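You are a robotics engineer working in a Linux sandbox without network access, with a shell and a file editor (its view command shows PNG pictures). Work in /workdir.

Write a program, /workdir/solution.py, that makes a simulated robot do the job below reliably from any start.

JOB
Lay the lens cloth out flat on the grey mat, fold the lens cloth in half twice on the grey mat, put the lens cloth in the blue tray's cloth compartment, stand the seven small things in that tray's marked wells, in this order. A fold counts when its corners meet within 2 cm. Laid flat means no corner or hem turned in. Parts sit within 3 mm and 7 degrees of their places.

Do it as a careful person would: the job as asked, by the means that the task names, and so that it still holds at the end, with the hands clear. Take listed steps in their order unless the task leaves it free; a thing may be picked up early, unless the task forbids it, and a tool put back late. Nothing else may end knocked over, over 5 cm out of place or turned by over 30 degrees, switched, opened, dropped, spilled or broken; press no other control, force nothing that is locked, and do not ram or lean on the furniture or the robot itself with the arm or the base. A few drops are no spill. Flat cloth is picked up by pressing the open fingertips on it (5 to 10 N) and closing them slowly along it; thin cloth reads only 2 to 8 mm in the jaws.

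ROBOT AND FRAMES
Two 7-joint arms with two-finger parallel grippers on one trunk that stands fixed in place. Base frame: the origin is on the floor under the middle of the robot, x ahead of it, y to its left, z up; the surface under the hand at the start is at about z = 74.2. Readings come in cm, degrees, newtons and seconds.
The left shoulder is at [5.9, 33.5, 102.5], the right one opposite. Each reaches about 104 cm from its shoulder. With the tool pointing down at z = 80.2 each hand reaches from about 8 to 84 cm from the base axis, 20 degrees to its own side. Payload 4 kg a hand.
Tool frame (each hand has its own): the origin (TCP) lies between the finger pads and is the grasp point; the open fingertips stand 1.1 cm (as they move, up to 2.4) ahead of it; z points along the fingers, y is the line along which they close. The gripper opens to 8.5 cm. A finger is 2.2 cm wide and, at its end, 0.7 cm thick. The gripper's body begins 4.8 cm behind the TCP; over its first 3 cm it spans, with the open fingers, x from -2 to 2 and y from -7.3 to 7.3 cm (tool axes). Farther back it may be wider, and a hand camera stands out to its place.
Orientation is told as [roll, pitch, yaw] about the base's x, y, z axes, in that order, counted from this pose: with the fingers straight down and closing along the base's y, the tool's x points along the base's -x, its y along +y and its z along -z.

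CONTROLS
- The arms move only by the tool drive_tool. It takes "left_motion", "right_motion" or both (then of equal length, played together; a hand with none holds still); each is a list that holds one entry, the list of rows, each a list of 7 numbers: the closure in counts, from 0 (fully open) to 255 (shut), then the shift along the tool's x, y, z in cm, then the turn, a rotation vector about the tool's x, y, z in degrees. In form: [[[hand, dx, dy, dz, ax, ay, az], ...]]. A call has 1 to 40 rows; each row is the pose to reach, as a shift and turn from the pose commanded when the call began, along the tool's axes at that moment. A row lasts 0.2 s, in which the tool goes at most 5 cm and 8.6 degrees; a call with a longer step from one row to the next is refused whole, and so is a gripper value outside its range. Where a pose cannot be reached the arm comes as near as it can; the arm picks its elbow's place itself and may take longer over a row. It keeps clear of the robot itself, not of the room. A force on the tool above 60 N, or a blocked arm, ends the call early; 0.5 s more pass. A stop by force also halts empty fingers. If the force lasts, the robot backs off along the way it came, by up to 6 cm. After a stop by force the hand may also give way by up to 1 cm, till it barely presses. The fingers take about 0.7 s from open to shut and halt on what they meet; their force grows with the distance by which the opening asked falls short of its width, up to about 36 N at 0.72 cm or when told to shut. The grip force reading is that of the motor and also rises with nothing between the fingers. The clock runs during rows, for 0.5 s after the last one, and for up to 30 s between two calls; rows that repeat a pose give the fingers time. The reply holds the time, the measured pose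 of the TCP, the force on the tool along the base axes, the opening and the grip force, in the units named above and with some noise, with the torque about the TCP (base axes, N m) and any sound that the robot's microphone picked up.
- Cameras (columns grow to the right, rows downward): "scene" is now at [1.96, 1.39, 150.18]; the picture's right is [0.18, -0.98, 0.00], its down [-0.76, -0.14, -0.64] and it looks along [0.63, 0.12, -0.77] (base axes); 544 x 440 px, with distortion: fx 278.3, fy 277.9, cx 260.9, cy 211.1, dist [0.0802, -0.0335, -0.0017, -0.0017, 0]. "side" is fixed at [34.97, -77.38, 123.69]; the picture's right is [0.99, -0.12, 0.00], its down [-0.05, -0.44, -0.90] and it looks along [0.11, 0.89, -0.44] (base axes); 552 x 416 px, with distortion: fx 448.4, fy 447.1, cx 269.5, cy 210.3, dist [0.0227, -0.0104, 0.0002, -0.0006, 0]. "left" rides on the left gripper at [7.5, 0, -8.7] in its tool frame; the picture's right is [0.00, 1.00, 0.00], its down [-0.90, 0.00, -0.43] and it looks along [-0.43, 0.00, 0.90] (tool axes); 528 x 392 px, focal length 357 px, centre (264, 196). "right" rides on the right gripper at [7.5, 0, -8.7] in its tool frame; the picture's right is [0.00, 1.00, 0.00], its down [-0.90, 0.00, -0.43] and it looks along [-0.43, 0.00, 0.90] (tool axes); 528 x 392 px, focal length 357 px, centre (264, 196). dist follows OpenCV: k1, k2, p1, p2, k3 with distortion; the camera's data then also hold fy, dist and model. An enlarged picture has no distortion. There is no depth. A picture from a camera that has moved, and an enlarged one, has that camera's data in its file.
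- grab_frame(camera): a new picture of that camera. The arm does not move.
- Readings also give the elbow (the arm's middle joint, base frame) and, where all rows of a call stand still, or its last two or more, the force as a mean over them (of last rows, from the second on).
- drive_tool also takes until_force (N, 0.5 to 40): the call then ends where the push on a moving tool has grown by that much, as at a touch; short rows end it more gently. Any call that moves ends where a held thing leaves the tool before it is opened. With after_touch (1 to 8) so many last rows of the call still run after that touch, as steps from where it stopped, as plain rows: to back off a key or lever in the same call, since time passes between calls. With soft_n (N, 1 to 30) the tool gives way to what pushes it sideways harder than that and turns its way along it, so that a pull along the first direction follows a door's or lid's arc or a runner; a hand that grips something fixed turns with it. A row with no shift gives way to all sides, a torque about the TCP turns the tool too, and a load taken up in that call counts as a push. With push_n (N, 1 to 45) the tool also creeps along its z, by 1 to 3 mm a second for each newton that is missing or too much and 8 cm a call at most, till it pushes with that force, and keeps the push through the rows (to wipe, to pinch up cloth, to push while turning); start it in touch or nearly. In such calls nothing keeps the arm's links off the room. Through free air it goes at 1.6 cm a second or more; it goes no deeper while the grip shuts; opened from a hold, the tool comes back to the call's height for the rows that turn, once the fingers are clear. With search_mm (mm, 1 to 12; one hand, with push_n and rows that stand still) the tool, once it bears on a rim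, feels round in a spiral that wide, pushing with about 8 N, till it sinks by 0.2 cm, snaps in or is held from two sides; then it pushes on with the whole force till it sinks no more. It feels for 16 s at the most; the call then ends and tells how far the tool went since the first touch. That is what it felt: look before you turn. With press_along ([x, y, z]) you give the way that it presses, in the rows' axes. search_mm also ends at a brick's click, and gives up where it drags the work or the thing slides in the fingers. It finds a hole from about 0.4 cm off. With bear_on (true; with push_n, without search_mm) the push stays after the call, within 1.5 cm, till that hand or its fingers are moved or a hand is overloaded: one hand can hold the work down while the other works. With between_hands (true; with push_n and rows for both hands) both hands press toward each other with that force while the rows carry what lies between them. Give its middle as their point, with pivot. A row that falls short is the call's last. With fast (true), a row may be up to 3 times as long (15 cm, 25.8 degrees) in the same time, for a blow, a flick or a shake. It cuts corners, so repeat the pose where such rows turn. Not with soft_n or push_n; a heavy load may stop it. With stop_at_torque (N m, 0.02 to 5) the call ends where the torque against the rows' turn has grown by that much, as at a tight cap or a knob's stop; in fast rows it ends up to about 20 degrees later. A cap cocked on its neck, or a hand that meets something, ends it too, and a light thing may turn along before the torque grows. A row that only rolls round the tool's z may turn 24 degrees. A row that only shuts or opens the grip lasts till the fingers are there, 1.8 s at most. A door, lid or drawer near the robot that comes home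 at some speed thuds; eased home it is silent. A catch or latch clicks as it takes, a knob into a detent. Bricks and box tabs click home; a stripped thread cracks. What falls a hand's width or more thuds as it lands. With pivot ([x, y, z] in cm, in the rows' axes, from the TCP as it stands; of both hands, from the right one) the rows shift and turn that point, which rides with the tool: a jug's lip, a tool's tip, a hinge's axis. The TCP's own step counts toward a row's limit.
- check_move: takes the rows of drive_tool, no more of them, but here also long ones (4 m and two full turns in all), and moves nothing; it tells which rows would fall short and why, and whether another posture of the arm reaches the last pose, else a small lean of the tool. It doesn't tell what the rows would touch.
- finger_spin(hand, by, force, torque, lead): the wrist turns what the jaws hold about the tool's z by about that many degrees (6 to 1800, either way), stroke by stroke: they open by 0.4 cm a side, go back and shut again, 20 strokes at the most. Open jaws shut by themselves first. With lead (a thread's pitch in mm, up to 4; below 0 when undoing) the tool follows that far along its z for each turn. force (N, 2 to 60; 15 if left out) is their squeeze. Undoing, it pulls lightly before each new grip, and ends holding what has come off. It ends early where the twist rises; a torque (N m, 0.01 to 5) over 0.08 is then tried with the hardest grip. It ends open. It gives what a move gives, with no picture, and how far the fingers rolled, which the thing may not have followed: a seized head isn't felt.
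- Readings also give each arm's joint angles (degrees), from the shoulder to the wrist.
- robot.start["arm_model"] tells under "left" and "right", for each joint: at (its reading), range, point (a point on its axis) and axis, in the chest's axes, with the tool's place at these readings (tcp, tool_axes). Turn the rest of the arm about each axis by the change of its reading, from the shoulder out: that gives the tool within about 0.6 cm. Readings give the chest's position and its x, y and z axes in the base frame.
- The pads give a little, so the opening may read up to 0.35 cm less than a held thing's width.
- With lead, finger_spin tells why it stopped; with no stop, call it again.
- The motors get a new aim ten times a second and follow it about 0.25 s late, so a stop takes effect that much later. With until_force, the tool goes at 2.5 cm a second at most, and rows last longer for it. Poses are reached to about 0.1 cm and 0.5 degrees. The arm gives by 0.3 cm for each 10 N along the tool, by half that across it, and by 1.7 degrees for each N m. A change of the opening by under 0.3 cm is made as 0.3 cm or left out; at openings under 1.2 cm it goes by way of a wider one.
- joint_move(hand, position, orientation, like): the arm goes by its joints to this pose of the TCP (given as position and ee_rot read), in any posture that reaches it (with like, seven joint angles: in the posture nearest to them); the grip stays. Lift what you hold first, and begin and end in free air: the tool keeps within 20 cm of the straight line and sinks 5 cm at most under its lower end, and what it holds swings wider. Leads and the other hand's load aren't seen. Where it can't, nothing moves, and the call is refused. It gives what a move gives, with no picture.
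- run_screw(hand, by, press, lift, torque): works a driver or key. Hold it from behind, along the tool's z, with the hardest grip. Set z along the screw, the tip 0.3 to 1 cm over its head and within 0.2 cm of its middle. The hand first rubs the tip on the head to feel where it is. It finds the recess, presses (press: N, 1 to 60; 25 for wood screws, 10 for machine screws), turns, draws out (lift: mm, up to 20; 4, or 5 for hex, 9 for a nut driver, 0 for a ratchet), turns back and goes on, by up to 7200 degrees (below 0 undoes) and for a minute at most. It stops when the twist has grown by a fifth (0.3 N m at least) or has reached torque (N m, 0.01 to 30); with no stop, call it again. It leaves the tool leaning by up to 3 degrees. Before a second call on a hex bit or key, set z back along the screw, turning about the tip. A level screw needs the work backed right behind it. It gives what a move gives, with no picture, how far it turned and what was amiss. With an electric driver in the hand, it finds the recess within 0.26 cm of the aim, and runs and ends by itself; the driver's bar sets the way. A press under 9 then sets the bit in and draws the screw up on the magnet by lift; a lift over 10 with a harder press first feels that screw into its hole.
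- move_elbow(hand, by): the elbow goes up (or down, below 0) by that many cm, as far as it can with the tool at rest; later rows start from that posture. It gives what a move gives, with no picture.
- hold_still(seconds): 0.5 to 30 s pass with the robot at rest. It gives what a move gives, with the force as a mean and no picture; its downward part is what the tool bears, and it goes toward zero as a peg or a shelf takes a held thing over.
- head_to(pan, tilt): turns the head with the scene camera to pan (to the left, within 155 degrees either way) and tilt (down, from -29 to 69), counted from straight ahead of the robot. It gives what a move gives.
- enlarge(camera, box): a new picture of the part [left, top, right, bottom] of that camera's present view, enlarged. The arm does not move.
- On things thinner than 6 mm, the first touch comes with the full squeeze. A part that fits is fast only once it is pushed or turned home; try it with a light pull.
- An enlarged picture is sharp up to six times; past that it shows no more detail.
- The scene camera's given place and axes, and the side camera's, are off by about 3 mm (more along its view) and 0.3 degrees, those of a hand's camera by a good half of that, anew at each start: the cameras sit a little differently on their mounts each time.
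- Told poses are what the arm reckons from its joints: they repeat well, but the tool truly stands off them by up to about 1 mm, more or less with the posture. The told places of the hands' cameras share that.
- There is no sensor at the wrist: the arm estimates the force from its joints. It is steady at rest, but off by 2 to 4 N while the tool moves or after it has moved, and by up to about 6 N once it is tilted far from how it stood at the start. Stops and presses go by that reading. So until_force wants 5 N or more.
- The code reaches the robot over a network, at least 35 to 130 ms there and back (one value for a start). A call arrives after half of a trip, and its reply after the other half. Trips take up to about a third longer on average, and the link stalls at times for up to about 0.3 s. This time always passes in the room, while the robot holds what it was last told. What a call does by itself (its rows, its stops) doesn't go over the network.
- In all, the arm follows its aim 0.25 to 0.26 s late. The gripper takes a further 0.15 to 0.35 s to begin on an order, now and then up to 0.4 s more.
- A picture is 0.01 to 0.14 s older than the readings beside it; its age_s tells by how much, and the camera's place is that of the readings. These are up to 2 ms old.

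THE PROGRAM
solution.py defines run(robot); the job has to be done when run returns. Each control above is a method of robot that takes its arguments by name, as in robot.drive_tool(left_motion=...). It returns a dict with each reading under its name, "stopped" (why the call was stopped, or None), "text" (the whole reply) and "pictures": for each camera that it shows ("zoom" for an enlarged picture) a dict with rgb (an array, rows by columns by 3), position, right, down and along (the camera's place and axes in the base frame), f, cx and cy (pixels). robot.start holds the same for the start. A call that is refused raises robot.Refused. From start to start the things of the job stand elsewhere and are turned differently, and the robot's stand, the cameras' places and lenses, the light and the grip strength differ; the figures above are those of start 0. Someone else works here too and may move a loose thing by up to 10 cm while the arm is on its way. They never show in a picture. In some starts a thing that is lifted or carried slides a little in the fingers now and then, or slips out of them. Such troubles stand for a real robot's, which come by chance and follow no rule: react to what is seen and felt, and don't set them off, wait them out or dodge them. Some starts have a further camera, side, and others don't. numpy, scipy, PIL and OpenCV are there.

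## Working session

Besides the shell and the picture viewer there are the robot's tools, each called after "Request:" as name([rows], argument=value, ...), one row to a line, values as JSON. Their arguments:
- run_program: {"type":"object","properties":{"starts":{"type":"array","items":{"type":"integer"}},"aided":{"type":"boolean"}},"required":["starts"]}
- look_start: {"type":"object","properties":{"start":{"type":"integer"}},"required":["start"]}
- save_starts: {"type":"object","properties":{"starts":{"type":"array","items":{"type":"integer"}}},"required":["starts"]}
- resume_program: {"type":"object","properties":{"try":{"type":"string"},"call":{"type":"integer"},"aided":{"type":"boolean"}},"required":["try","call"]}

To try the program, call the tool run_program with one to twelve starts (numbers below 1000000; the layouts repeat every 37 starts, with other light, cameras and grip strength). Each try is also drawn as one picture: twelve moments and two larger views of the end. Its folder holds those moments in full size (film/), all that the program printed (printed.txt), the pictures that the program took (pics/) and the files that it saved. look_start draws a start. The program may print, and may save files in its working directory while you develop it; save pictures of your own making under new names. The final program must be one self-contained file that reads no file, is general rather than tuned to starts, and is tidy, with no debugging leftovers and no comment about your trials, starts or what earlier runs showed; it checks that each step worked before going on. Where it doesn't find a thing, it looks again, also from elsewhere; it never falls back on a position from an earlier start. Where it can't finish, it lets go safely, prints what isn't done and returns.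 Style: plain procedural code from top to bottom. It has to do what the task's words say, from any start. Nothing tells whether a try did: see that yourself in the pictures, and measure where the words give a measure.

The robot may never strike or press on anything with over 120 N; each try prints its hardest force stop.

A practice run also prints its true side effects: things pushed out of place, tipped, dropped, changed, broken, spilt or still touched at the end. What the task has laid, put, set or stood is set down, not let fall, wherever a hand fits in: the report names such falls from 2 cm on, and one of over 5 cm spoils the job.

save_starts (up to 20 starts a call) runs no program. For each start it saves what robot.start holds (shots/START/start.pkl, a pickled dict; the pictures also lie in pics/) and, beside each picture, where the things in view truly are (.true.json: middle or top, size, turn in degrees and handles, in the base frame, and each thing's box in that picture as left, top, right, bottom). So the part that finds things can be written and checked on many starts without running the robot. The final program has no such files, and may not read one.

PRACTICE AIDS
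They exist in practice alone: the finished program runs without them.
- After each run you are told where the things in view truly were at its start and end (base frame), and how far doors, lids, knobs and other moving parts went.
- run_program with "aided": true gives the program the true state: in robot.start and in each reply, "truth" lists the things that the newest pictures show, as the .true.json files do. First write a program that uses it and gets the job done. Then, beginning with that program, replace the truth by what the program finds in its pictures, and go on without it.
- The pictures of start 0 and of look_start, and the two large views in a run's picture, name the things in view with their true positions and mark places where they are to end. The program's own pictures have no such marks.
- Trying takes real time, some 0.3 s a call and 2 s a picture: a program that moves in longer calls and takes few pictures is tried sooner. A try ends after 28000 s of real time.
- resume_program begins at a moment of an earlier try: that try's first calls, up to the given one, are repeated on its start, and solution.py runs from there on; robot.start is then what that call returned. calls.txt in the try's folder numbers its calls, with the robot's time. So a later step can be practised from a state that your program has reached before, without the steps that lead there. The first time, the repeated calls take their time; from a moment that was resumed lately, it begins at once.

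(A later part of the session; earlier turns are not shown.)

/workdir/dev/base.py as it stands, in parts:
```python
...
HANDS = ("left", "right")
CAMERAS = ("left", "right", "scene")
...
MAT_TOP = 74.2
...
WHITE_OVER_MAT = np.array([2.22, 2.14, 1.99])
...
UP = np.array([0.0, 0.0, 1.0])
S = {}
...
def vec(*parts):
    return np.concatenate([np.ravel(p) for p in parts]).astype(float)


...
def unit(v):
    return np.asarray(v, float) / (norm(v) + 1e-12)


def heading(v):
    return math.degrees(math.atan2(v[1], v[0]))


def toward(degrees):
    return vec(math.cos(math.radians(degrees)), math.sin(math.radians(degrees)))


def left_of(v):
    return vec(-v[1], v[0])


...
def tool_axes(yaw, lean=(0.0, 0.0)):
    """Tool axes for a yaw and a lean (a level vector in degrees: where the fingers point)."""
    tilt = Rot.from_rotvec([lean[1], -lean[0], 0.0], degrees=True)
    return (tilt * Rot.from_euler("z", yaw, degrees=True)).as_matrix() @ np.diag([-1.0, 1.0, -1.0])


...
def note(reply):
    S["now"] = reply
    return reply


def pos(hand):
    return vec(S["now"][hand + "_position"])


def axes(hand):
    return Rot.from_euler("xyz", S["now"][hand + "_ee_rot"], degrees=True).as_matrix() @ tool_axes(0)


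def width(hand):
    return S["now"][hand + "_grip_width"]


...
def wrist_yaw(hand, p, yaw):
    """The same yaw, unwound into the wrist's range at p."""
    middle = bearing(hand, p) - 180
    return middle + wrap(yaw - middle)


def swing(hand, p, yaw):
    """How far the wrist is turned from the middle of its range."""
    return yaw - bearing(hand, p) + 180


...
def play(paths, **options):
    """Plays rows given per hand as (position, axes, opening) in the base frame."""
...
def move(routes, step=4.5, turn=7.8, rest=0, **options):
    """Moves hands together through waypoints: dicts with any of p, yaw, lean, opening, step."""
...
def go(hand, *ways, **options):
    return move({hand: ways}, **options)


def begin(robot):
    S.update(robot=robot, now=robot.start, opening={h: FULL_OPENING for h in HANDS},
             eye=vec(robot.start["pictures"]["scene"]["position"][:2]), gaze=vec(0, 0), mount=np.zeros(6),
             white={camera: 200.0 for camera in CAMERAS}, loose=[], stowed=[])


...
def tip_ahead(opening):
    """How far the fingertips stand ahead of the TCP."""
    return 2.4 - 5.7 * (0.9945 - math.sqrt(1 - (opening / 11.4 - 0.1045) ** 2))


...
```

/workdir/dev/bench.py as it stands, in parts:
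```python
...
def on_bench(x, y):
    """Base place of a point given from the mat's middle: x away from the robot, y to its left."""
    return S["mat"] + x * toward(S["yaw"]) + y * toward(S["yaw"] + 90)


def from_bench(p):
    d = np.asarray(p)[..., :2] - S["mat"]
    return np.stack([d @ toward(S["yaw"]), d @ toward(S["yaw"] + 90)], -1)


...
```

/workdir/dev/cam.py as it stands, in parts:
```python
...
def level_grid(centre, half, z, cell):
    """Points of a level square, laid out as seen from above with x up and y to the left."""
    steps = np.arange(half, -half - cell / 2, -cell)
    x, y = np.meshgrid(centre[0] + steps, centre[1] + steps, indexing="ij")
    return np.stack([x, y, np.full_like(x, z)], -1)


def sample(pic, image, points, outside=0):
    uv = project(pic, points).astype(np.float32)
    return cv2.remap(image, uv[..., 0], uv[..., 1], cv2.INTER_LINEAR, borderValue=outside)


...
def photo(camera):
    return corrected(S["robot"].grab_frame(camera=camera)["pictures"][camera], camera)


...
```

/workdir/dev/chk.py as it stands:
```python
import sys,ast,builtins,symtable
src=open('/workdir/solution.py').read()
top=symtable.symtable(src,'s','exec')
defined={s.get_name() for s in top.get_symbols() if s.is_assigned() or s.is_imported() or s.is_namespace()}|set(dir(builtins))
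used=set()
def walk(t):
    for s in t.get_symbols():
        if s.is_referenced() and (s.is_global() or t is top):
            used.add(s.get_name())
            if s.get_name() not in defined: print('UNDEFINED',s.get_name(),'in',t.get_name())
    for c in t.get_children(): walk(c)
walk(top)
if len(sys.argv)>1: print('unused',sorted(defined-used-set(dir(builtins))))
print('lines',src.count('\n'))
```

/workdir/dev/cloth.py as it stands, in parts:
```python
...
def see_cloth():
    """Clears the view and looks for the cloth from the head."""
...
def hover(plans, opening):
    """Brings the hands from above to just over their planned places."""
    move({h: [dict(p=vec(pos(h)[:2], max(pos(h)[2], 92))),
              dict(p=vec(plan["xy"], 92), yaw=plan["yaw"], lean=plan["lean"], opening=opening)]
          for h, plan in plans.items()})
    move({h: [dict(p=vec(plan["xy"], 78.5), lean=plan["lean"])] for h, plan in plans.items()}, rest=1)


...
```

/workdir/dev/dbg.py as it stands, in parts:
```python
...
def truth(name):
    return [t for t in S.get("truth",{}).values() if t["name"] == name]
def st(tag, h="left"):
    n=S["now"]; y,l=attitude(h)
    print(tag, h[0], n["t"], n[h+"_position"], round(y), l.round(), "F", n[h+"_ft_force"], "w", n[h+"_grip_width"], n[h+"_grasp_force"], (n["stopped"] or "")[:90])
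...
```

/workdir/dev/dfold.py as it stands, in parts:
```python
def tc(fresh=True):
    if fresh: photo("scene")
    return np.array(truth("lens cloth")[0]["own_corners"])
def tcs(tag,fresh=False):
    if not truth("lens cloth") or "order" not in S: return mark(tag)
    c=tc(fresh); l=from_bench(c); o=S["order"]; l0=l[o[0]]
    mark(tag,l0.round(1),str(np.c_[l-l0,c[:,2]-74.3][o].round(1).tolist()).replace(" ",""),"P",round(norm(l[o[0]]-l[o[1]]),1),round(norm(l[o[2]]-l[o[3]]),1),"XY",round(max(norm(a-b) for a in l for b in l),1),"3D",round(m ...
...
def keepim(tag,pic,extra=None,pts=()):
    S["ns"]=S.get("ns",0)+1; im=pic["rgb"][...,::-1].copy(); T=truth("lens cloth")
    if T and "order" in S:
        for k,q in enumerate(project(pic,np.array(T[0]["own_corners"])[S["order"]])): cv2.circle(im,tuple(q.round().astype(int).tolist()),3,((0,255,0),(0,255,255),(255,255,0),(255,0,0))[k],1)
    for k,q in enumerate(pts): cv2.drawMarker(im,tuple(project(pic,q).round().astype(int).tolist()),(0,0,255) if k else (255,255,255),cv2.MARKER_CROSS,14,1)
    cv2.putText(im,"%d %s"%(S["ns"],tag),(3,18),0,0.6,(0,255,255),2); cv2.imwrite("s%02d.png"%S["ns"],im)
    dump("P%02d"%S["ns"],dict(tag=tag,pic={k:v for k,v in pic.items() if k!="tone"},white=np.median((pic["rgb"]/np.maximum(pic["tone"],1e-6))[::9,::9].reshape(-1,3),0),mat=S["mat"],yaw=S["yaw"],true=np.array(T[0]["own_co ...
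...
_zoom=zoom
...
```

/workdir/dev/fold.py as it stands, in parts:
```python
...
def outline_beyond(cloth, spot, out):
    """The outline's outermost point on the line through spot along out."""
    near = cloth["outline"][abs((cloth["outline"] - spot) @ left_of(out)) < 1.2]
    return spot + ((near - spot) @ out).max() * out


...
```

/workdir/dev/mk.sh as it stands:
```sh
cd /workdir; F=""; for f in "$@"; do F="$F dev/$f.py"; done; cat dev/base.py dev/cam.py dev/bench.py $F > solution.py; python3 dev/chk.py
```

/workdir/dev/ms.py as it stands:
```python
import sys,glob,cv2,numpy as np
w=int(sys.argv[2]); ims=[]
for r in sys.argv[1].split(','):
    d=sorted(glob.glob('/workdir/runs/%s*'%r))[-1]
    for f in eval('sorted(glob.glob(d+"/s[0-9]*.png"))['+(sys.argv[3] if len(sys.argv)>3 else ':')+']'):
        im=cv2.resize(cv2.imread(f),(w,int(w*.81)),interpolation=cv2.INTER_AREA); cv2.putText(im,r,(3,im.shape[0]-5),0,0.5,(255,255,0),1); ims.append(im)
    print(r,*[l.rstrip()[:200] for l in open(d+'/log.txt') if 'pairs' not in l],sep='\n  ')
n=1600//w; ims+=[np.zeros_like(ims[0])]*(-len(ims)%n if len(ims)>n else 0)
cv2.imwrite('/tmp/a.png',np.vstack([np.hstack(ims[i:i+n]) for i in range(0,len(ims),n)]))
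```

```bash
cd /workdir; for s in 384 385 389 391 393 394 395; do echo "== $s"; awk '/SQUARED/{p=1} p{print} /RESULT/{p=0}' runs/071_start$s/log.txt | grep -v " see " | grep -v "pinch\|ALIGNED\|RESULT\|settle\|tray True" | sed -E 's/ t=[0-9]+ rt=[0-9]+//; s/ 3D.*//; s/ P [0-9.]+ [0-9.]+//' | cut -c1-200; done
```

```text
== 384
#131 SQUARED [15.  29.8] [ -8.3 -12.5] [[0.0,0.0,0.2],[0.0,0.0,0.3],[0.0,29.6,0.1],[-0.2,29.7,0.2]] XY 29.7
   hems left [0.36 0.39]
   hems left [0.66 0.96]
   hems left [0.9  1.26]
   hems left [0.93 1.29]
   hems left [0.9  1.41]
   hems left [0.96 1.47]
   shut l w 0.28 pitch 22 r w 0.28 pitch 18
#167   shut [-8.7 -9.4] [[0.0,0.0,0.2],[0.2,0.3,0.2],[0.4,23.4,0.0],[0.5,23.2,0.1]] XY 23.4
#170   hung w [0.28, 0.28] [-7.7  0.9] [[0.0,0.0,3.2],[-0.8,-0.4,4.5],[-0.7,1.8,3.5],[-0.1,2.8,3.6]] XY 3.3
#177 FOLD2 [14.9 15. ] [-7.9  7.2] [[0.0,0.0,0.0],[-0.4,-0.7,0.0],[-0.4,0.3,0.2],[-0.2,0.6,0.3]] XY 1.3
#184   corner r top [-8.2  7.5] tips [[-0.2, -0.1]] [-7.9  7.2] [[0.0,0.0,0.0],[-0.4,-0.7,0.0],[-0.4,0.3,0.2],[-0.2,0.6,0.3]] XY 1.3
      goal [-8.3  7.4] SPREAD 0.26
   scoop w 0.53
#200 TRAY [15.4 15.2] [-13.6 -25.8] [[0.0,0.0,0.3],[-0.2,0.6,0.2],[-0.9,-0.3,0.6],[-1.0,-0.9,0.5]] XY 1.7
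#207   corner r top [-14.4 -26.9] tips [[0.4, 1.6], [-0.1, 0.7]] [-13.6 -25.8] [[0.0,0.0,0.3],[-0.2,0.6,0.2],[-0.9,-0.3,0.6],[-1.0,-0.9,0.5]] XY 1.7
      goal [-14.1 -25.7] SPREAD 1.65
   stroke [-12.6 -28.6] [0.3 1.3] z 74.56
#215   corner r top [-14.2 -25.4] tips [[0.0, 0.5]] [-13.6 -25.8] [[0.0,0.0,0.3],[-0.2,0.6,0.2],[-0.5,1.0,0.4],[-0.7,0.4,0.4]] XY 1.1
      goal [-14.1 -25.7] SPREAD 0.8
== 385
#100 SQUARED [15.1 30. ] [-13.1 -15.7] [[0.0,0.0,0.0],[-0.3,-0.5,0.0],[0.1,29.1,0.5],[-0.2,29.1,0.7]] XY 29.6
   hems right [0.33 0.42]
   hems right [0.99 0.93]
   hems right [1.2  1.08]
   shut r w 0.60 pitch 22 l w 0.44 pitch 18
#121   shut [-13.6 -12.9] [[0.0,0.0,0.0],[0.6,-0.0,0.0],[-0.5,23.6,0.4],[-0.0,23.5,0.4]] XY 23.6
#124   hung w [0.2, 0.28] [-12.7  -4. ] [[0.0,0.0,3.5],[0.5,0.2,4.4],[-1.9,1.6,3.4],[-1.6,1.7,3.8]] XY 2.8
#131 FOLD2 [15.3 16.2] [-12.2   7.1] [[0.0,0.0,0.0],[0.6,-0.5,0.0],[-2.3,0.4,0.4],[-2.2,0.5,0.4]] XY 3.0
#138   corner r top [-14.    7.7] tips [[-0.2, -0.1]] [-12.2   7.1] [[0.0,0.0,0.0],[0.6,-0.5,0.0],[-2.3,0.4,0.4],[-2.2,0.5,0.4]] XY 3.0
      goal [-14.2   7.6] SPREAD 0.22
   scoop w 0.36
#155 TRAY [16.4 15.2] [-11.9 -25.7] [[0.0,0.0,0.3],[0.2,1.6,0.2],[-2.0,1.1,0.7],[-1.9,0.0,0.4]] XY 2.6
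#162   corner r top [-13.6 -25.6] tips [[2.2, 1.7], [0.0, 1.0]] [-11.9 -25.7] [[0.0,0.0,0.3],[0.2,1.6,0.2],[-2.0,1.1,0.7],[-1.9,0.0,0.4]] XY 2.6
      goal [-12.5 -24.3] SPREAD 2.74
   stroke [-11.9 -27.4] [1.2 1.5] z 74.56
#170   corner r top [-12.4 -23.9] tips [[-0.9, -0.2]] [-11.9 -25.7] [[0.0,0.0,0.2],[0.2,1.6,0.2],[-1.8,1.6,0.6],[-0.6,1.7,0.4]] XY 2.4
      goal [-12.5 -24.3] SPREAD 0.96
== 389
#141 SQUARED [15. 30.] [ -3.1 -16.3] [[0.0,0.0,0.0],[-0.2,0.3,0.0],[-0.2,29.8,0.0],[-0.3,30.1,0.3]] XY 30.1
   hems right [0. 0.]
   hems right [1.29 1.17]
   shut r w 0.45 pitch 22 l w 0.28 pitch 18
#157   shut [ -3.8 -13.4] [[0.0,0.0,0.0],[0.5,0.4,0.1],[-1.1,23.8,0.0],[-0.9,24.0,0.5]] XY 24.0
#160   hung w [0.28, 0.4] [-2.5 -2.2] [[0.0,0.0,3.0],[2.8,0.2,3.5],[-1.2,2.7,2.7],[-1.2,2.9,3.0]] XY 4.8
#167 FOLD2 [16.1 15.8] [-3.   7.8] [[0.0,0.0,0.0],[0.5,-0.5,-0.1],[-1.6,0.4,0.0],[-1.4,0.5,0.5]] XY 2.3
#174   corner r top [-4.6  8.3] tips [[-0.2, -0.0]] [-3.   7.8] [[0.0,0.0,0.0],[0.5,-0.5,-0.1],[-1.6,0.4,0.0],[-1.4,0.5,0.5]] XY 2.3
      goal [-3.1  8.2] SPREAD 1.74
   stroke [-2.8  6.5] [ 1.7 -0.1] z 74.36
#182   corner r top [-3.1  8.4] tips [[-1.3, -0.0]] [-2.7  7.9] [[0.0,0.0,0.0],[0.2,-0.6,0.0],[-1.5,0.4,0.3],[-0.4,0.7,0.7]] XY 2.0
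      goal [-3.1  8.2] SPREAD 1.31
   stroke [-4.   7.9] [ 1.7 -0.1] z 74.17
#190   corner r top [-2.9  8.5] tips [[-0.0, 0.2], [-1.3, -0.2]] [-2.4  7.6] [[0.0,0.0,0.0],[-0.1,-0.3,-0.1],[-1.6,0.7,0.2],[-0.5,1.2,0.5]] XY 1.8
      goal [-3.1  8.2] SPREAD 1.27
   stroke [-3.7  7.9] [ 1.5 -0.2] z 74.17
#198   corner r top [-2.9  8.6] tips [[-0.9, -0.1]] [-2.6  7.8] [[0.0,0.0,0.0],[0.1,-0.5,-0.1],[-1.1,0.7,0.2],[-0.3,0.9,0.5]] XY 1.7
      goal [-3.1  8.2] SPREAD 0.94
   scoop w 0.75
#215 TRAY [15.4 16. ] [-12.8 -25.6] [[0.0,0.0,0.2],[0.3,-0.8,0.2],[-0.6,1.6,0.3],[-1.1,-0.2,0.7]] XY 2.6
#222   corner r top [-13.9 -25.8] tips [[0.3, 1.9], [-0.2, -0.1]] [-12.8 -25.6] [[0.0,0.0,0.2],[0.3,-0.8,0.2],[-0.6,1.6,0.3],[-1.1,-0.2,0.7]] XY 2.6
      goal [-13.  -24.9] SPREAD 2.08
   stroke [-12.1 -27.6] [1.  1.1] z 74.56
#230   corner r top [-13.2 -24.7] tips [[0.4, 1.6], [-0.0, -0.0]] [-12.4 -25.2] [[0.0,0.0,0.2],[0.0,-1.2,0.1],[-0.2,2.1,0.4],[-0.7,0.6,0.7]] XY 3.3
      goal [-13.  -24.9] SPREAD 1.86
   stroke [-12.5 -23.5] [-0.2 -2.3] z 74.37
#238   corner r top [-13.2 -25.8] tips [[-0.0, 1.9], [-0.8, -0.3]] [-12.6 -25.8] [[0.0,0.0,0.3],[0.2,-0.8,0.2],[-0.2,1.9,0.2],[-1.2,-0.1,0.8]] XY 2.7
      goal [-13.  -24.9] SPREAD 2.36
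   stroke [-13.5 -26.5] [1.1 1.5] z 74.37
#246   corner r top [-12.7 -24.2] tips [[-0.1, 1.1]] [-12.7 -25.6] [[0.0,0.0,0.2],[0.3,-0.9,0.1],[0.2,2.4,0.3],[0.1,1.3,0.6]] XY 3.3
      goal [-13.  -24.9] SPREAD 1.73
   stroke [-12.4 -23.6] [-0.3 -2.1] z 74.37
#254   corner r top [-13.1 -25.3] tips [[-0.0, 1.4], [-0.5, -0.1]] [-12.8 -25.9] [[0.0,0.0,0.2],[0.4,-0.7,0.2],[-0.1,1.7,0.2],[-0.6,0.5,0.6]] XY 2.5
      goal [-13.  -24.9] SPREAD 1.54
== 391
#240 SQUARED [15.1 29.8] [ -8.4 -15.8] [[0.0,0.0,0.0],[0.1,0.0,0.1],[-1.1,28.8,0.6],[-0.8,28.7,0.7]] XY 28.8
   hems right [0.45 0.75]
   hems right [1.14 1.41]
   shut r w 0.36 pitch 22 l w 0.32 pitch 18
#256   shut [ -8.4 -13.2] [[0.0,0.0,0.0],[0.2,-0.1,0.1],[-1.0,23.2,0.5],[-0.1,23.5,0.1]] XY 23.6
#259   hung w [0.32, 0.36] [-8.5 -1.7] [[0.0,0.0,3.8],[0.8,-0.7,3.9],[-0.2,1.1,3.3],[0.6,1.4,3.6]] XY 2.1
#266 FOLD2 [15.4 14.6] [-8.5  7. ] [[0.0,0.0,0.6],[0.0,-0.5,0.0],[-0.3,0.4,0.8],[0.7,0.8,0.3]] XY 1.5
#273   corner r top [-8.   7.8] tips [[0.0, 0.1]] [-8.5  7. ] [[0.0,0.0,0.6],[0.0,-0.5,0.0],[-0.3,0.4,0.8],[0.7,0.8,0.3]] XY 1.5
      goal [-8.   7.9] SPREAD 0.09
   scoop w 0.63
#290 TRAY [15.4 14.4] [-13.8 -27. ] [[0.0,0.0,0.9],[-0.0,0.4,0.2],[-0.3,0.2,1.2],[0.9,0.7,0.6]] XY 1.3
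#297   corner r top [-12.9 -26.6] tips [[-1.2, -0.0]] [-13.8 -27. ] [[0.0,0.0,0.9],[-0.0,0.4,0.2],[-0.3,0.2,1.2],[0.9,0.7,0.6]] XY 1.3
      goal [-14.1 -26.6] SPREAD 1.2
== 393
#135 SQUARED [15.  29.8] [ -8.2 -16.1] [[0.0,0.0,0.0],[-0.1,0.1,0.1],[0.2,29.4,0.0],[-0.0,29.7,0.0]] XY 29.7
   hems right [0. 0.]
   hems right [1.35 1.2 ]
   shut r w 0.48 pitch 22 l w 0.28 pitch 18
#151   shut [ -7.6 -13.1] [[0.0,0.0,0.1],[0.2,0.1,0.1],[-0.6,23.5,0.1],[0.8,23.5,0.1]] XY 23.5
#154   hung w [0.28, 0.48] [-8.1 -2. ] [[0.0,0.0,3.1],[1.7,-0.7,3.5],[0.5,0.4,3.3],[1.6,1.0,3.5]] XY 1.9
#161 FOLD2 [15.6 14.8] [-7.8  7.5] [[0.0,0.0,0.0],[1.3,-0.3,0.0],[-0.2,0.1,0.0],[0.5,0.3,0.1]] XY 1.6
#168   corner r top [-7.5  7.7] tips [[-0.6, 0.0]] [-7.8  7.5] [[0.0,0.0,0.0],[1.3,-0.3,0.0],[-0.2,0.1,0.0],[0.5,0.3,0.1]] XY 1.6
      goal [-8.1  7.7] SPREAD 0.63
   scoop w 0.72
#185 TRAY [15.5 14.9] [-13.  -26.4] [[0.0,0.0,0.2],[-0.5,-1.0,0.2],[-0.3,-0.4,0.5],[0.7,-4.4,0.5]] XY 4.5
#192   corner r top [-13.5 -34.3] tips [[0.3, 8.0], [-0.1, 7.0]] [-13.  -26.4] [[0.0,0.0,0.2],[-0.5,-1.0,0.2],[-0.3,-0.4,0.5],[0.7,-4.4,0.5]] XY 4.5
      goal [-13.4 -26.8] SPREAD 7.99
#316 SQUARED [15.1 30. ] [ -7.4 -16.4] [[0.0,0.0,0.0],[0.0,0.0,0.2],[-0.7,29.9,0.1],[-0.8,29.8,0.2]] XY 29.9
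   hems right [0. 0.]
   hems right [1.05 1.29]
   shut r w 0.36 pitch 22 l w 0.28 pitch 18
#332   shut [ -8.  -12.9] [[0.0,0.0,0.0],[0.2,0.3,0.2],[-1.1,23.2,0.2],[-0.9,23.2,0.2]] XY 23.2
#335   hung w [0.24, 0.36] [-7.9 -0.8] [[0.0,0.0,3.5],[1.3,-1.2,4.3],[0.7,1.6,3.5],[0.3,1.6,3.6]] XY 3.0
#342 FOLD2 [14.8 15.2] [-8.9  6.7] [[0.0,0.0,0.0],[2.1,-1.3,0.0],[0.2,1.0,0.2],[-0.3,0.8,0.2]] XY 3.2
#349   corner r top [-9.4  7.6] tips [[-0.0, -0.0]] [-8.9  6.7] [[0.0,0.0,0.0],[2.1,-1.3,0.0],[0.2,1.0,0.2],[-0.3,0.8,0.2]] XY 3.2
      goal [-9.2  7.5] SPREAD 0.21
   scoop w 0.36
#366 TRAY [14.1 15.3] [-14.6 -27.5] [[0.0,0.0,0.2],[1.4,-1.7,0.2],[0.2,0.5,0.5],[0.1,0.5,0.6]] XY 2.6
#373   corner r top [-14.4 -27.2] tips [[-0.3, -0.2]] [-14.6 -27.5] [[0.0,0.0,0.2],[1.4,-1.7,0.2],[0.2,0.5,0.5],[0.1,0.5,0.6]] XY 2.6
      goal [-14.7 -27.3] SPREAD 0.38
== 394
#140 SQUARED [15.1 29.8] [-14.6 -13.2] [[0.0,0.0,0.1],[0.1,-0.1,0.1],[0.6,29.6,0.0],[0.5,29.5,0.2]] XY 29.7
   hems right [0. 0.]
   hems right [1.05 1.08]
   shut r w 0.29 pitch 22 l w 0.32 pitch 18
#156   shut [-15.2 -10.1] [[0.0,0.0,0.3],[0.6,0.0,0.2],[-0.4,23.3,0.0],[1.4,24.0,0.0]] XY 24.0
#159   hung w [0.24, 0.29] [-14.1  -0.9] [[0.0,0.0,3.6],[1.6,-1.5,4.3],[-1.2,1.4,3.8],[-0.2,3.3,4.2]] XY 5.1
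#168 FOLD2 [15.6 15.6] [-13.4   7.1] [[0.0,0.0,0.0],[1.8,-0.9,0.0],[-2.7,0.3,0.0],[-0.0,1.0,0.1]] XY 4.7
#175   corner r top [-13.8   8.1] tips [[-2.7, -0.6]] [-13.4   7.1] [[0.0,0.0,0.0],[1.8,-0.9,0.0],[-2.7,0.3,0.0],[-0.0,1.0,0.1]] XY 4.7
      goal [-15.5   7.5] SPREAD 2.76
   stroke [-12.    6.4] [-1.9 -0.7] z 74.36
#183   corner r top [-15.8   7.5] tips [[-1.6, -0.3]] [-13.4   7.2] [[0.0,0.0,0.0],[1.8,-1.0,0.0],[-3.6,-0.1,0.0],[-2.0,0.3,0.1]] XY 5.5
      goal [-15.5   7.5] SPREAD 1.9
   stroke [-17.    6.8] [2.3 0.3] z 74.17
#191   corner r top [-14.4   7.6] tips [[0.2, 0.3], [-1.1, 0.3]] [-13.4   7.2] [[0.0,0.0,0.0],[1.8,-1.0,0.0],[-1.6,0.5,0.0],[-0.9,0.9,1.3]] XY 3.7
      goal [-15.5   7.5] SPREAD 1.44
   stroke [-12.6   5.8] [-1.4 -0. ] z 74.36
#199   corner r top [-15.9   8. ] tips [[-1.3, -0.5]] [-13.4   7.2] [[0.0,0.0,-0.1],[1.8,-1.0,0.0],[-3.5,0.1,0.0],[-2.2,0.7,0.0]] XY 5.4
      goal [-15.5   7.5] SPREAD 1.74
   stroke [-16.8   7.1] [2.1 0. ] z 74.17
#207   corner r top [-14.5   8.4] tips [[-0.1, 0.1], [-1.8, -0.7]] [-13.4   7.2] [[0.0,0.0,0.0],[1.8,-1.0,0.0],[-2.6,0.3,0.0],[-0.9,1.1,0.0]] XY 4.6
      goal [-15.5   7.5] SPREAD 1.97
#339 SQUARED [15.  30.1] [-13.7 -12.8] [[0.0,0.0,0.0],[-0.2,-0.1,0.9],[-1.1,29.4,0.1],[-1.4,29.4,0.2]] XY 29.5
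   hems right [0.39 0.45]
   hems right [1.14 1.05]
   shut r w 0.60 pitch 22 l w 0.43 pitch 18
#355   shut [-14.3  -9.8] [[0.0,0.0,0.0],[-0.0,0.5,0.9],[0.4,23.7,0.0],[0.5,23.7,0.3]] XY 23.7
#358   hung w [0.43, 0.43] [-14.1   2.9] [[0.0,0.0,3.7],[0.8,-2.1,4.0],[-0.0,0.2,3.5],[0.4,0.6,3.7]] XY 2.7
#367 FOLD2 [15.4 14.2] [-14.1   7.2] [[0.0,0.0,0.5],[-0.2,-1.0,0.0],[0.2,0.3,0.6],[0.2,0.3,0.8]] XY 1.4
#374   corner r top [-13.9   7.4] tips [[-0.1, 0.2]] [-14.1   7.2] [[0.0,0.0,0.5],[-0.2,-1.0,0.0],[0.2,0.3,0.6],[0.2,0.3,0.8]] XY 1.4
      goal [-14.1   7.5] SPREAD 0.21
   scoop w 0.76
#390 TRAY [15.6 15.5] [-13.9 -25.6] [[0.0,0.0,0.7],[-0.2,-1.0,0.2],[0.2,0.2,0.9],[0.0,-1.2,1.1]] XY 1.4
#397   corner r top [-13.9 -26.9] tips [[-0.1, 1.4], [-0.6, 0.5]] [-13.9 -25.6] [[0.0,0.0,0.7],[-0.2,-1.0,0.2],[0.2,0.2,0.9],[0.0,-1.2,1.1]] XY 1.4
      goal [-14.  -25.9] SPREAD 1.4
   stroke [-12.1 -28.6] [-0.2  1.1] z 74.56
#405   corner r top [-14.  -25.8] tips [[-0.5, -0.6]] [-13.9 -25.5] [[0.0,0.0,0.7],[-0.2,-1.1,0.2],[0.2,0.3,0.7],[0.0,-0.3,0.9]] XY 1.5
      goal [-14.  -25.9] SPREAD 0.8
== 395
#154 SQUARED [14.9 30.4] [-12.2 -10.9] [[0.0,0.0,1.6],[-2.2,-1.2,1.3],[-2.4,28.6,0.0],[-2.5,28.4,0.0]] XY 29.8
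   hems right [0.3  0.33]
   hems right [0.96 0.87]
   hems right [1.23 1.05]
   shut r w 0.27 pitch 22 l w 0.00 pitch 18
#175   shut [-11.4  -6.6] [[0.0,0.0,1.3],[-1.6,-2.7,0.3],[-4.0,22.6,0.0],[-3.4,22.6,0.2]] XY 25.4
    #176 drive_tool stopped in row 3 (left hand): the held thing left the tool; the commanded pose is now the measured one
```

```bash
cd /workdir; cat dev/fs.py; python3 dev/ms.py "071_start38[59]" 265 >/dev/null
```

```text
import sys,glob,pickle,cv2,numpy as np
w=int(sys.argv[2]); want=sys.argv[3].split(','); rows=[]
for d in sorted(sum([glob.glob('/workdir/runs/%s*'%r) for r in sys.argv[1].split(',')],[])):
    tags=[(pickle.load(open(f,'rb'))['tag'],f.replace('/P','/s').replace('.pkl','.png')) for f in sorted(glob.glob(d+'/P*.pkl'))]
    if not tags: continue
    r=[]
    for t in want:
        name,_,k=t.partition(':'); fs=[f for g,f in tags if g.startswith(name)]
        try: im=cv2.resize(cv2.imread(fs[int(k or -1)]),(w,int(w*.8)),interpolation=cv2.INTER_AREA)
        except IndexError: im=np.zeros((int(w*.8),w,3),np.uint8)
        r.append(im)
    cv2.putText(r[0],d.split('start')[1],(3,int(w*.8)-5),0,0.6,(255,255,0),2); rows.append(np.hstack(r))
cv2.imwrite('/tmp/a.png',np.vstack(rows))
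```

View /tmp/a.png

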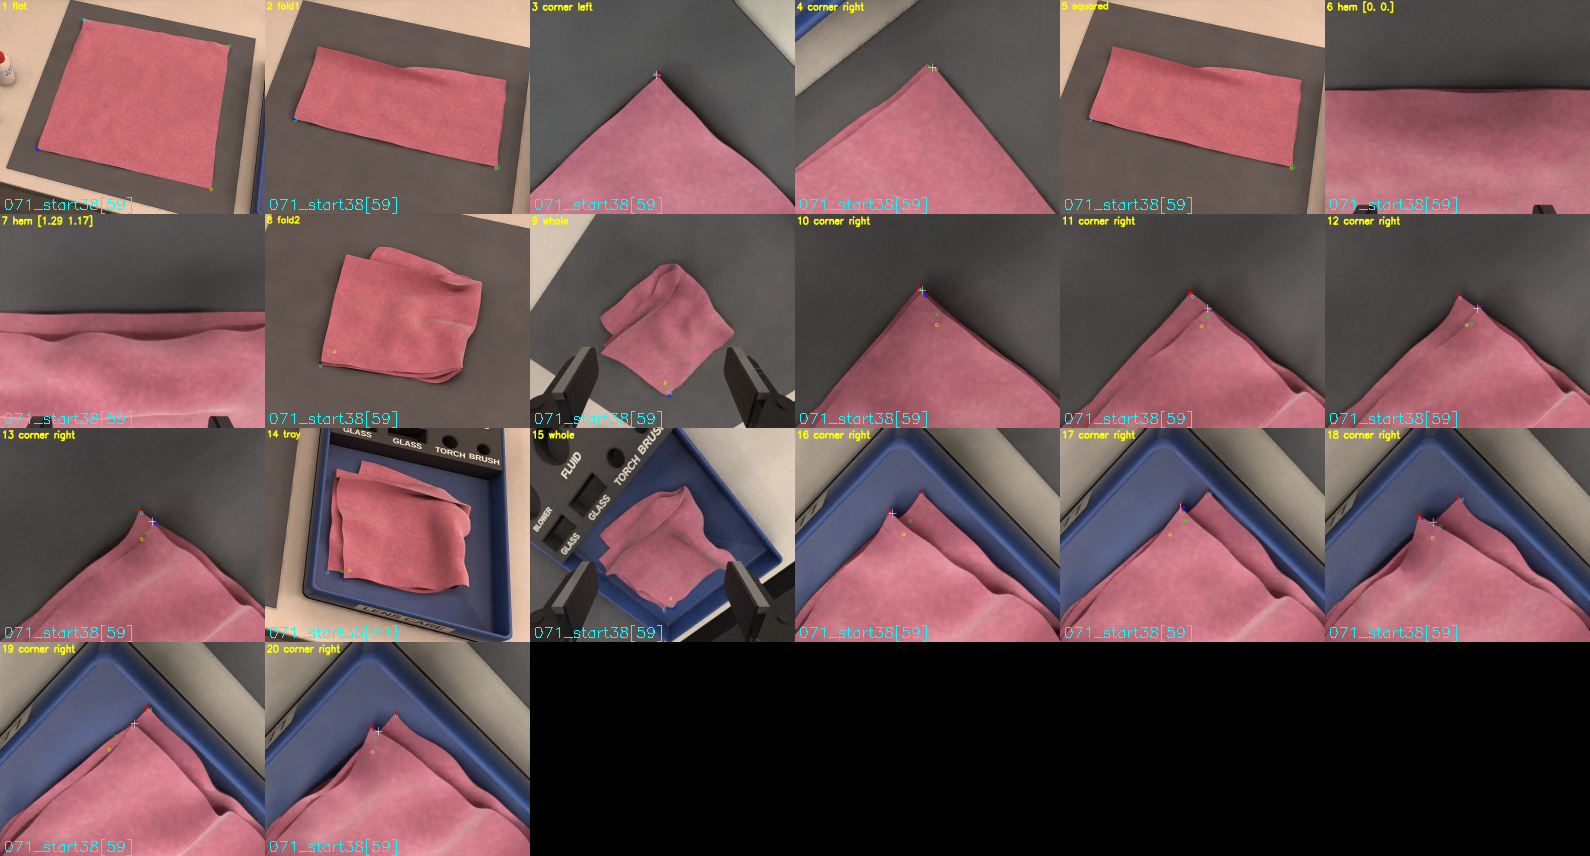

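```bash
cd /workdir; grep -h '"""' dev/fold_old.py dev/fold_041.py dev/fold_060.py | sort -u | cut -c1-170; ls -d runs/0[1-6]* | sed 's/runs\///; s/_start.*//' | uniq -c | awk '{printf "%s(%s) ",$2,$1}'; echo; for i in $(seq 8 47); do echo "e$i: $(grep -oE '\b(scoop|pinch|fold_[a-z]+|stroke|rake|tweez[a-z]*|peel[a-z]*|lay_[a-z]+|carry_[a-z_]+|bare_[a-z_]+|[a-z_]*corner[a-z_]*)\(' dev/e$i.py | sort -u | tr -d '(' | tr '\n' ' ')"; done
```

```text
    """Draws the top layer out until its corner lies on the others."""
    """Lays the cloth that hangs doubled from both hands down along way, the fold last, and lets it go."""
    """Lifts the cloth by the middles of its side hems and lays it down doubled, with its hems toward the robot."""
    """Lifts the cloth by the middles of its side hems and lays it down doubled, with the fold nearest."""
    """Lifts the cloth by the middles of its side hems, turns it and lays it down doubled; gives the open side's way."""
    """Lifts the doubled cloth by the middles of its fold and its lower hem and lays it down in four."""
    """Looks down on an open side at spot; gives the place of its outermost edge and how far the top layer is short."""
    """Pins the folded cloth with one finger while the other sweeps its last fold up against it: all layers are held."""
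    """Sets the fingertips down at xy, that much deeper than their first touch, and draws them along by shift."""
    """Sets the shut fingertips down at xy and draws them along by shift."""
    """Takes the folded cloth by its last fold and draws it over the tray's wall into the compartment."""
    """Takes the folded cloth by its last fold, lifts it over the tray's wall and lays it in the compartment."""
    """The outline's outermost point on the line through spot along out."""
010(1) 011(1) 012(1) 013(1) 014(1) 015(1) 016(1) 017(1) 018(1) 019(1) 020(1) 021(1) 022(1) 023(1) 024(1) 025(8) 026(10) 027(10) 028(1) 029(1) 030(1) 031(1) 032(1) 033(1) 034(1) 035(1) 036(1) 037(1) 038(1) 039(1) 040(12) 041(12) 042(12) 043(6) 044(1) 045(1) 046(1) 047(1) 048(1) 049(1) 050(1) 051(1) 052(1) 053(1) 054(1) 055(1) 056(1) 057(1) 058(1) 059(1) 060(1) 061(1) 062(1) 063(1) 064(1) 065(7) 066(1) 067(1) 068(1) 069(12) 
e8: corners 
e9: corners 
e10: 
e11: corners 
e12: corners pinch 
e13: corners pinch 
e14: corner_drop corners 
e15: 
e16: corners pinch 
e17: corners pinch 
e18: corners pinch 
e19: corners 
e20: 
e21: 
e22: 
e23: 
e24: 
e25: 
e26: 
e27: 
e28: 
e29: 
e30: 
e31: fold_once stroke 
e32: 
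e33: 
e34: 
e35: 
e36: 
e37: 
e38: 
e39: rake 
e40: 
e41: 
e42: lay_doubled rake 
e43: 
e44: 
e45: 
e46: 
e47: 
```

```bash
cd /workdir; for i in 12 13 14 16 18 33 35 37; do echo "--- e$i"; cut -c1-210 dev/e$i.py | head -32; done | head -190
```

```text
--- e12
def pinch(spots,op,z=0):
    move({h:[dict(p=vec(xy,86), yaw=yaw, lean=(0,0), opening=op), dict(p=vec(xy,78)), dict(p=vec(xy,76.65+z+tip_ahead(op)-2.4),step=1)] for h,(xy,yaw) in spots.items()})
    play({h:[(pos(h),axes(h),0)] for h in spots}, push_n=8)
    for h in spots: st("pinch",h)
BOX=[150,150,410,345]
def run(robot):
    begin(robot)
    S["opening"]={h:width(h) for h in HANDS}
    snap("scene"); m=vec(51.5,-5.5)
    N=named(); op=5.5
    spots={h:((N[(1,SD[h])]+N[(-1,SD[h])])/2+vec(0,-SD[h]*2.0),-180+90*SD[h]) for h in HANDS}
    pinch(spots,op)
    def P(h,s,z): return vec(spots[h][0]+vec(s,0),76.7+z)
    move({h:[dict(p=P(h,s,z),step=1.5) for s,z in ((0,2),(0,14))] for h in HANDS},rest=2); st("apex"); st("apex","right"); snap("side",BOX)
    move({h:[dict(p=P(h,s,z),step=1.5) for s,z in ((5,14),(2,11),(-3,6))] for h in HANDS}); snap("side",BOX)
    move({h:[dict(p=P(h,s,z),step=1.5) for s,z in ((-7,2),(-10,0.6))] for h in HANDS})
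    move({h:[dict(opening=7)] for h in HANDS},rest=4)
    look(m); snap("side",BOX)
    cs=corners(); h="right"
    spots={h:(cs.mean(0)+vec(-7.4,0),-180)}
    pinch(spots,op,0.1)
    go(h,*[dict(p=P(h,s,z),step=1.5) for s,z in ((0,2),(0,14))],rest=2); st("apex",h); snap("side",BOX)
    def P(h,s,z): return vec(spots[h][0]+vec(0,s),76.7+z)
    go(h,*[dict(p=P(h,s,z),step=1.5) for s,z in ((5,14),(2,11),(-3,6))]); snap("side",BOX)
    go(h,*[dict(p=P(h,s,z),step=1.5) for s,z in ((-7,2),(-10,0.8))])
    go(h,dict(opening=7),rest=4)
    look(m); snap("side",BOX)
--- e13
def pinch(spots,op,z=0):
    move({h:[dict(p=vec(xy,86), yaw=yaw, lean=(0,0), opening=op), dict(p=vec(xy,78)), dict(p=vec(xy,76.65+z+tip_ahead(op)-2.4),step=1)] for h,(xy,yaw) in spots.items()})
    play({h:[(pos(h),axes(h),0)] for h in spots}, push_n=8)
    for h in spots: st("pinch",h)
BOX=[150,120,430,330]
def run(robot):
    begin(robot)
    S["opening"]={h:width(h) for h in HANDS}
    snap("scene"); m=vec(51.5,-5.5); op=5.5
    cs=corners(); h="right"
    spots={h:(cs.mean(0)+vec(-14.8+1.3,0),-180)}
    pinch(spots,op,0.1); snap("side",[140,200,340,350])
    def P(x,s,z): return vec(spots[h][0]+vec(x,s),76.7+z)
    go(h,dict(p=P(0,0,5),lean=(-10,0),step=1.5),rest=2); st("up",h); snap("side",BOX)
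    go(h,dict(p=P(4,0,13),lean=(-30,0),step=1.5),rest=2); st("up",h); snap("side",BOX)
    go(h,dict(p=P(8,0,21),lean=(-45,0),step=1.5),rest=2); st("apex",h); snap("side",BOX); 
    pic=photo("scene"); u,v=project(pic,vec(m,82)); snap("scene",[u-75,v-60,u+75,v+60])
    go(h,*[dict(p=P(8,s,z),step=1.5) for s,z in ((9,21),(5,16),(-3,8))]); snap("side",BOX)
    go(h,*[dict(p=P(8,s,z),step=1.5) for s,z in ((-9,2),(-12,0.5))])
    go(h,dict(opening=7),rest=4)
    look(m); snap("side",BOX)
--- e14
def corner_drop(lean):
    a=math.radians(norm(lean)); return vec(unit(lean)*(2.4*math.sin(a)-1.1*math.cos(a)*(a>0.02)), 2.4-2.4*math.cos(a)-1.1*math.sin(a))
BOX=[150,150,410,345]
def run(robot):
    begin(robot)
    S["opening"]={h:width(h) for h in HANDS}
    snap("scene"); m=vec(51.5,-5.5); op=6
    cs=corners(); c=cs.mean(0)
    A=c+vec(-14.8+1.2,0); B=c+vec(-1.3,0)
    lean={"left":vec(12,0),"right":vec(-12,0)}; yaw={"left":-360,"right":-180}; at={"left":A,"right":B}
    def P(h,x,s,z): return vec(at[h]+vec(x,s),76.85+z)
    move({h:[dict(p=vec(at[h]+vec(-SD[h]*6,0),90),yaw=yaw[h],lean=lean[h],opening=op),dict(p=P(h,0,0,1.5)),dict(p=P(h,0,0,tip_ahead(op)-2.4),step=1)] for h in HANDS}); st("at"); st("at","right")
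    play({h:[(pos(h),axes(h),0)] for h in HANDS}, push_n=8); st("pinch"); st("pinch","right"); snap("side",[140,200,340,350])
    move({"left":[dict(p=P("left",0.5,0,4),lean=(0,0),step=1.5)],"right":[dict(p=P("right",0,0,0.5),lean=(-25,0))]},rest=2); st("up"); st("up","right"); snap("side",BOX)
    move({"left":[dict(p=P("left",1,0,10),lean=(-3,0),step=1.5)],"right":[dict(p=P("right",0,0,5),lean=(-30,0))]},rest=2); snap("side",BOX)
    move({"left":[dict(p=P("left",0,0,14),lean=(12,0),step=1.5)],"right":[dict(p=P("right",0,0,14),lean=(-12,0),step=1.5)]},rest=2); st("apex"); st("apex","right"); snap("side",BOX)
    pic=photo("scene"); u,v=project(pic,vec(m,82)); snap("scene",[u-75,v-60,u+75,v+60])
    move({h:[dict(p=P(h,0,s,z),step=1.5) for s,z in ((6,14),(3,11),(-3,6))] for h in HANDS}); snap("side",BOX)
    move({h:[dict(p=P(h,0,s,z),step=1.5) for s,z in ((-7,2),(-11,0.8))] for h in HANDS})
    move({h:[dict(opening=7)] for h in HANDS},rest=4)
    move({h:[dict(p=pos(h)+vec(-SD[h]*4,0,8))] for h in HANDS})
    move({"left":[dict(p=vec(35,35,100),lean=(0,0),yaw=-270)],"right":[dict(p=vec(45,-42,100),lean=(0,0))]})
    pic=photo("scene"); u,v=project(pic,vec(m,74)); snap("scene",[u-75,v-60,u+75,v+60]); snap("side",BOX)
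--- e16
BOX=[170,150,430,345]
def run(robot):
    begin(robot)
    S["opening"]={h:width(h) for h in HANDS}
    snap("scene"); m=vec(51.5,-5.5)
    N=named(); op=6
    spots={h:((N[(1,SD[h])]+N[(-1,SD[h])])/2+vec(0,-SD[h]*2.0),-180+90*SD[h],(0,0)) for h in HANDS}
    pinch(spots,op); x0=spots["left"][0][0]
    def P(h,s,z): return vec(spots[h][0]+vec(s+40-x0,0),76.7+z)
    move({h:[dict(p=pos(h)+2*UP,step=1.5),dict(p=pos(h)+13.5*UP,step=1.5),dict(p=P(h,-1,14),step=2)] for h in HANDS},rest=3)
    move({h:[dict(p=P(h,s,z),step=1.5) for s,z in ((2,11),(7,6),(11,2),(16.5,0.6))] for h in HANDS})
    move({h:[dict(opening=5)] for h in HANDS},rest=4)
    away(m)
    cs=corners(); c=cs.mean(0)
    A,B="right","left"
    at={A:c+vec(14.8-1.3,0),B:c+vec(1.3,0)}
    pinch({A:(at[A],-180,(-10,0)),B:(at[B],-360,(14,0))},op)
    def P(h,x,s,z): return vec(at[h]+vec(x,s),76.9+z)
    move({A:[dict(p=P(A,-0.3,0,4),lean=(2,0),step=1.5),dict(p=P(A,-1,0,12),lean=(14,0),step=1.5)],B:[dict(p=P(B,0,0,0.5),lean=(26,0)),dict(p=P(B,0.7,0,6),lean=(40,0))]},rest=2); st("up",A); st("up",B); snap("si
    go(B,dict(opening=4),rest=3); snap("side",BOX)
    go(B,dict(p=pos(B)+3*axes(B)[:,2]+vec(0.6,0,0.3),step=1.5),rest=1); snap("side",BOX)
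    go(B,dict(opening=0)); st("regrip",B); snap("side",BOX)
    move({A:[dict(p=P(A,0,0,14),lean=(-10,0),step=1.5)],B:[dict(p=P(B,0.9,0,12.5),lean=(14,0),step=1.5)]},rest=2); st("apex",A); st("apex",B); snap("side",BOX)
    dz={A:0,B:-1.5}; dx={A:0,B:0.9}
    move({h:[dict(p=P(h,dx[h],s,max(z+dz[h],0.4)),step=1.5) for s,z in ((7,14),(4,11),(-2,6),(-6,2),(-11,0.6))] for h in HANDS}); snap("side",BOX)
    move({h:[dict(opening=5)] for h in HANDS},rest=4)
    away(m); snap("side",BOX)
--- e18
BOX=[170,130,450,340]
def run(robot):
    begin(robot)
    S["opening"]={h:width(h) for h in HANDS}
    snap("scene"); m=vec(51.5,-5.5); op=6
    cs=corners(); c=cs.mean(0); v=unit(cs[[1,2]].mean(0)-cs[[0,3]].mean(0)); u=-left_of(v); turn=heading(u)
    A,B="right","left"
    at={A:c+u*(14.9-0.6),B:c+u*1.3}
    pinch({A:(at[A],-180+turn,-10*u),B:(at[B],-360+turn,14*u)},op); snap("side",[220,210,420,360])
    def P(h,x,s,z): return vec(at[h]+u*x+v*s,76.9+z)
    move({A:[dict(p=P(A,-0.3,0,4),lean=2*u,step=1.5),dict(p=P(A,-1,0,12),lean=14*u,step=1.5),dict(p=P(A,-1,0,22),lean=14*u,step=1.5)],B:[dict(p=P(B,0,0,0.5),lean=26*u),dict(p=P(B,0.5,0,6.5),lean=38*u),dict(p=P(
    go(B,dict(opening=5),rest=5); snap("side",BOX); snap(B,[114,105,414,330])
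    go(B,dict(p=pos(B)+1.5*axes(B)[:,2],step=1.5),rest=1)
    go(B,dict(opening=0)); st("regrip",B); snap("side",BOX)
    move({A:[dict(p=P(A,0,0,15),lean=-10*u,step=1.5)],B:[dict(p=P(B,0,0,13.8),lean=14*u,step=1.5)]},rest=2); st("apex",A); st("apex",B); snap("side",BOX)
    dz={A:0,B:-1.0}
    move({h:[dict(p=P(h,0,s,max(z+dz[h],0.4)),step=1.5) for s,z in ((7,14),(4,11),(-2,6),(-6,2),(-11,0.6))] for h in HANDS})
    move({h:[dict(opening=5)] for h in HANDS},rest=4)
    away(m); snap("side",BOX)
--- e33
def run(robot):
    restore(robot); S["opening"]["right"]=0; c=tc(); S["order"]=list(np.argsort(from_bench(c)[:,1]+0.01*c[:,2]))
    h="right"; r,l=vec(40.55,-18.35),vec(42.95,11.05); way=unit(l-r); inw=-left_of(way); mid=(r+l)/2+6.5*inw; M=vec(mid,75)
    tipgo(h,(mid-7*way,78.5,0*way),(mid-3*way,81.5,0*way),(mid,82.3,-10*way),(mid+4.5*way,82,-20*way),(mid+8.4*way,79.8,-20*way),(mid+5.5*way,82.7,-20*way),rest=1); shot(M,17,"top"); st("top",h)
    go(h,dict(opening=6),rest=4); shot(M+vec(8*way,0),9,"open")
    go(h,dict(p=pos(h)-5*axes(h)[:,2],step=2),dict(p=pos(h)-5*axes(h)[:,2]+8*UP)); park(h); shot(M+vec(7*way,0),11,"end")
--- e35
def run(robot):
    restore(robot); c=tc(); S["order"]=list(np.argsort(from_bench(c)[:,1]+0.01*c[:,2]))
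    h="right"; r,l=vec(40.55,-18.35),vec(42.95,11.05); way=unit(l-r); inw=-left_of(way); mid=(r+l)/2+6.5*inw; M=vec(mid,75)
    sweep(h,mid+0.8*inw+4*way,11*way); park(h); shot(M+vec(7*way,0),11,"end")
--- e37
def run(robot):
    restore(robot); c=tc(); S["order"]=list(np.argsort(from_bench(c)[:,1]+0.01*c[:,2]))
    h="right"; r,l=vec(40.55,-18.35),vec(42.95,11.05); way=unit(l-r); inw=-left_of(way); mid=(r+l)/2+6.5*inw; M=vec(mid,75)
    park(h); shot(M+vec(7*way,0),11,"before"); shot(M+vec(7*way,0),11,"before","side")
    arc(h,mid+0.8*inw+8.3*way,way); park(h); shot(M+vec(7*way,0),11,"end"); shot(M+vec(7*way,0),11,"end","side")
```

```bash
cd /workdir; cp dev/fold.py dev/fold_071.py; cp dev/cloth.py dev/cloth_071.py; cat > dev/ehead.py <<'E'
def restore(robot):
    begin(robot); note(S["robot"].hold_still(seconds=0.5)); pic=photo("scene"); m=truth("grey mat")[0]
    S.update(mat=vec(m["top"][:2]),yaw=m["yaw"]+90.0,hands=list(HANDS),opening={h:width(h) for h in HANDS})
    S["tray"]=vec(on_bench(-1.5,-32),S["yaw"])
    g=level_grid(S["mat"],18,MAT_TOP,0.5); t=sample(pic,pic["rgb"].astype(np.float32),g).reshape(-1,3); t=t[t[:,0]<1.1*t[:,1]]
    for c in CAMERAS+("side",): S["white"][c]=np.median(t,0)*WHITE_OVER_MAT
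    globals()["CAP"]=1e9; S["pics"]={"scene":pic}
def shot(tag,mid,half,cam="side"):
    if cam not in S["pics"]: S["pics"][cam]=photo(cam)
    pts=[vec(mid)+vec(a,b,c) for a in (-half,half) for b in (-half,half) for c in (-half/2,half/2)]
    keepim(tag,_zoom(cam,S["pics"][cam],pts)); tcs(tag+" w %s"%[width(h) for h in HANDS])
E
cat > dev/e49.py <<'E'
def scoop2(hand,edge,inward,opening,thick,bias):
    xy=edge+(opening/2-0.5)*inward
    yaw=min((wrist_yaw(hand,xy,heading(inward)+q) for q in (90,-90)),key=lambda y:abs(swing(hand,xy,y)))
    tilt=lambda g:(math.degrees(thick/(max(g,1.5)+0.7))+bias)*inward
    hover({hand:dict(xy=xy,yaw=yaw,lean=tilt(opening))},opening)
    go(hand,dict(p=vec(xy,MAT_TOP+0.3+tip_ahead(opening)),step=1))
    gaps=vec([opening]*4,np.linspace(opening,1.5,9),[1.5]*3)
    play({hand:[(pos(hand)+vec((opening-g)/2*inward-2.4*np.radians(tilt(g)-tilt(opening)),0),tool_axes(yaw,tilt(g)),g*(k<13)) for k,g in enumerate(gaps)]},push_n=8)
    st("scoop",hand); return pos(hand)[:2]
def run(robot):
    restore(robot); c=tc(False); l=from_bench(c); S["order"]=list(np.argsort(l[:,1])[[1,0,3,2]])
    cloth=see_cloth(); c=tc(False)[S["order"]][:,:2]
    middle,inward=c.mean(0),left_of(unit(c[:2].mean(0)-c[2:].mean(0)))
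    hem,crease=outline_beyond(cloth,middle,-inward),outline_beyond(cloth,middle,inward)
    M=vec((hem+crease)/2,76)
    a=scoop2("right",hem,inward,4.5,0.15,0.5); shot("hem",vec(hem+2*inward,76),5)
    go("right",dict(p=vec(a-2.4*0.5*inward,78.5),lean=32*inward,step=1),rest=1); shot("hem up",vec(hem+2*inward,76),7)
    b=scoop2("left",crease,-inward,4.5,0.15,0.5); shot("crease",M,12)
    P={"right":a-inward,"left":b+inward}; L={"right":25*inward,"left":-25*inward}
    move({h:[dict(p=vec(P[h],z),lean=L[h],step=1.5) for z in (81,94)] for h in HANDS},rest=3); shot("hung",M+9*UP,14); shot("hung",M+9*UP,14,"scene")
    way=toward(S["yaw"]-90); ends={h:P[h]+5*way for h in HANDS}
    move({h:[dict(p=vec(ends[h]-back*way,z),lean=L[h]-sh*15*way,step=2.2) for back,z,sh in ((20,94,0),(19,91,.2),(13,86.5,.5),(7,82,.8),(3,79.2,1),(0,77.6,1))] for h in HANDS}); shot("laid",M,13)
    move({h:[dict(opening=3.0)] for h in HANDS},rest=3)
    move({h:[dict(p=pos(h)-5*axes(h)[:,2],step=1.5),dict(p=pos(h)-5*axes(h)[:,2]+8*UP)] for h in HANDS})
    cloth=see_cloth(); keepim("end",cloth["pic"]); shot("end",M,13)
E
sh dev/mk.sh see things cloth fold main dbg dcloth dfold ehead e49
```

```text
lines 1878
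```

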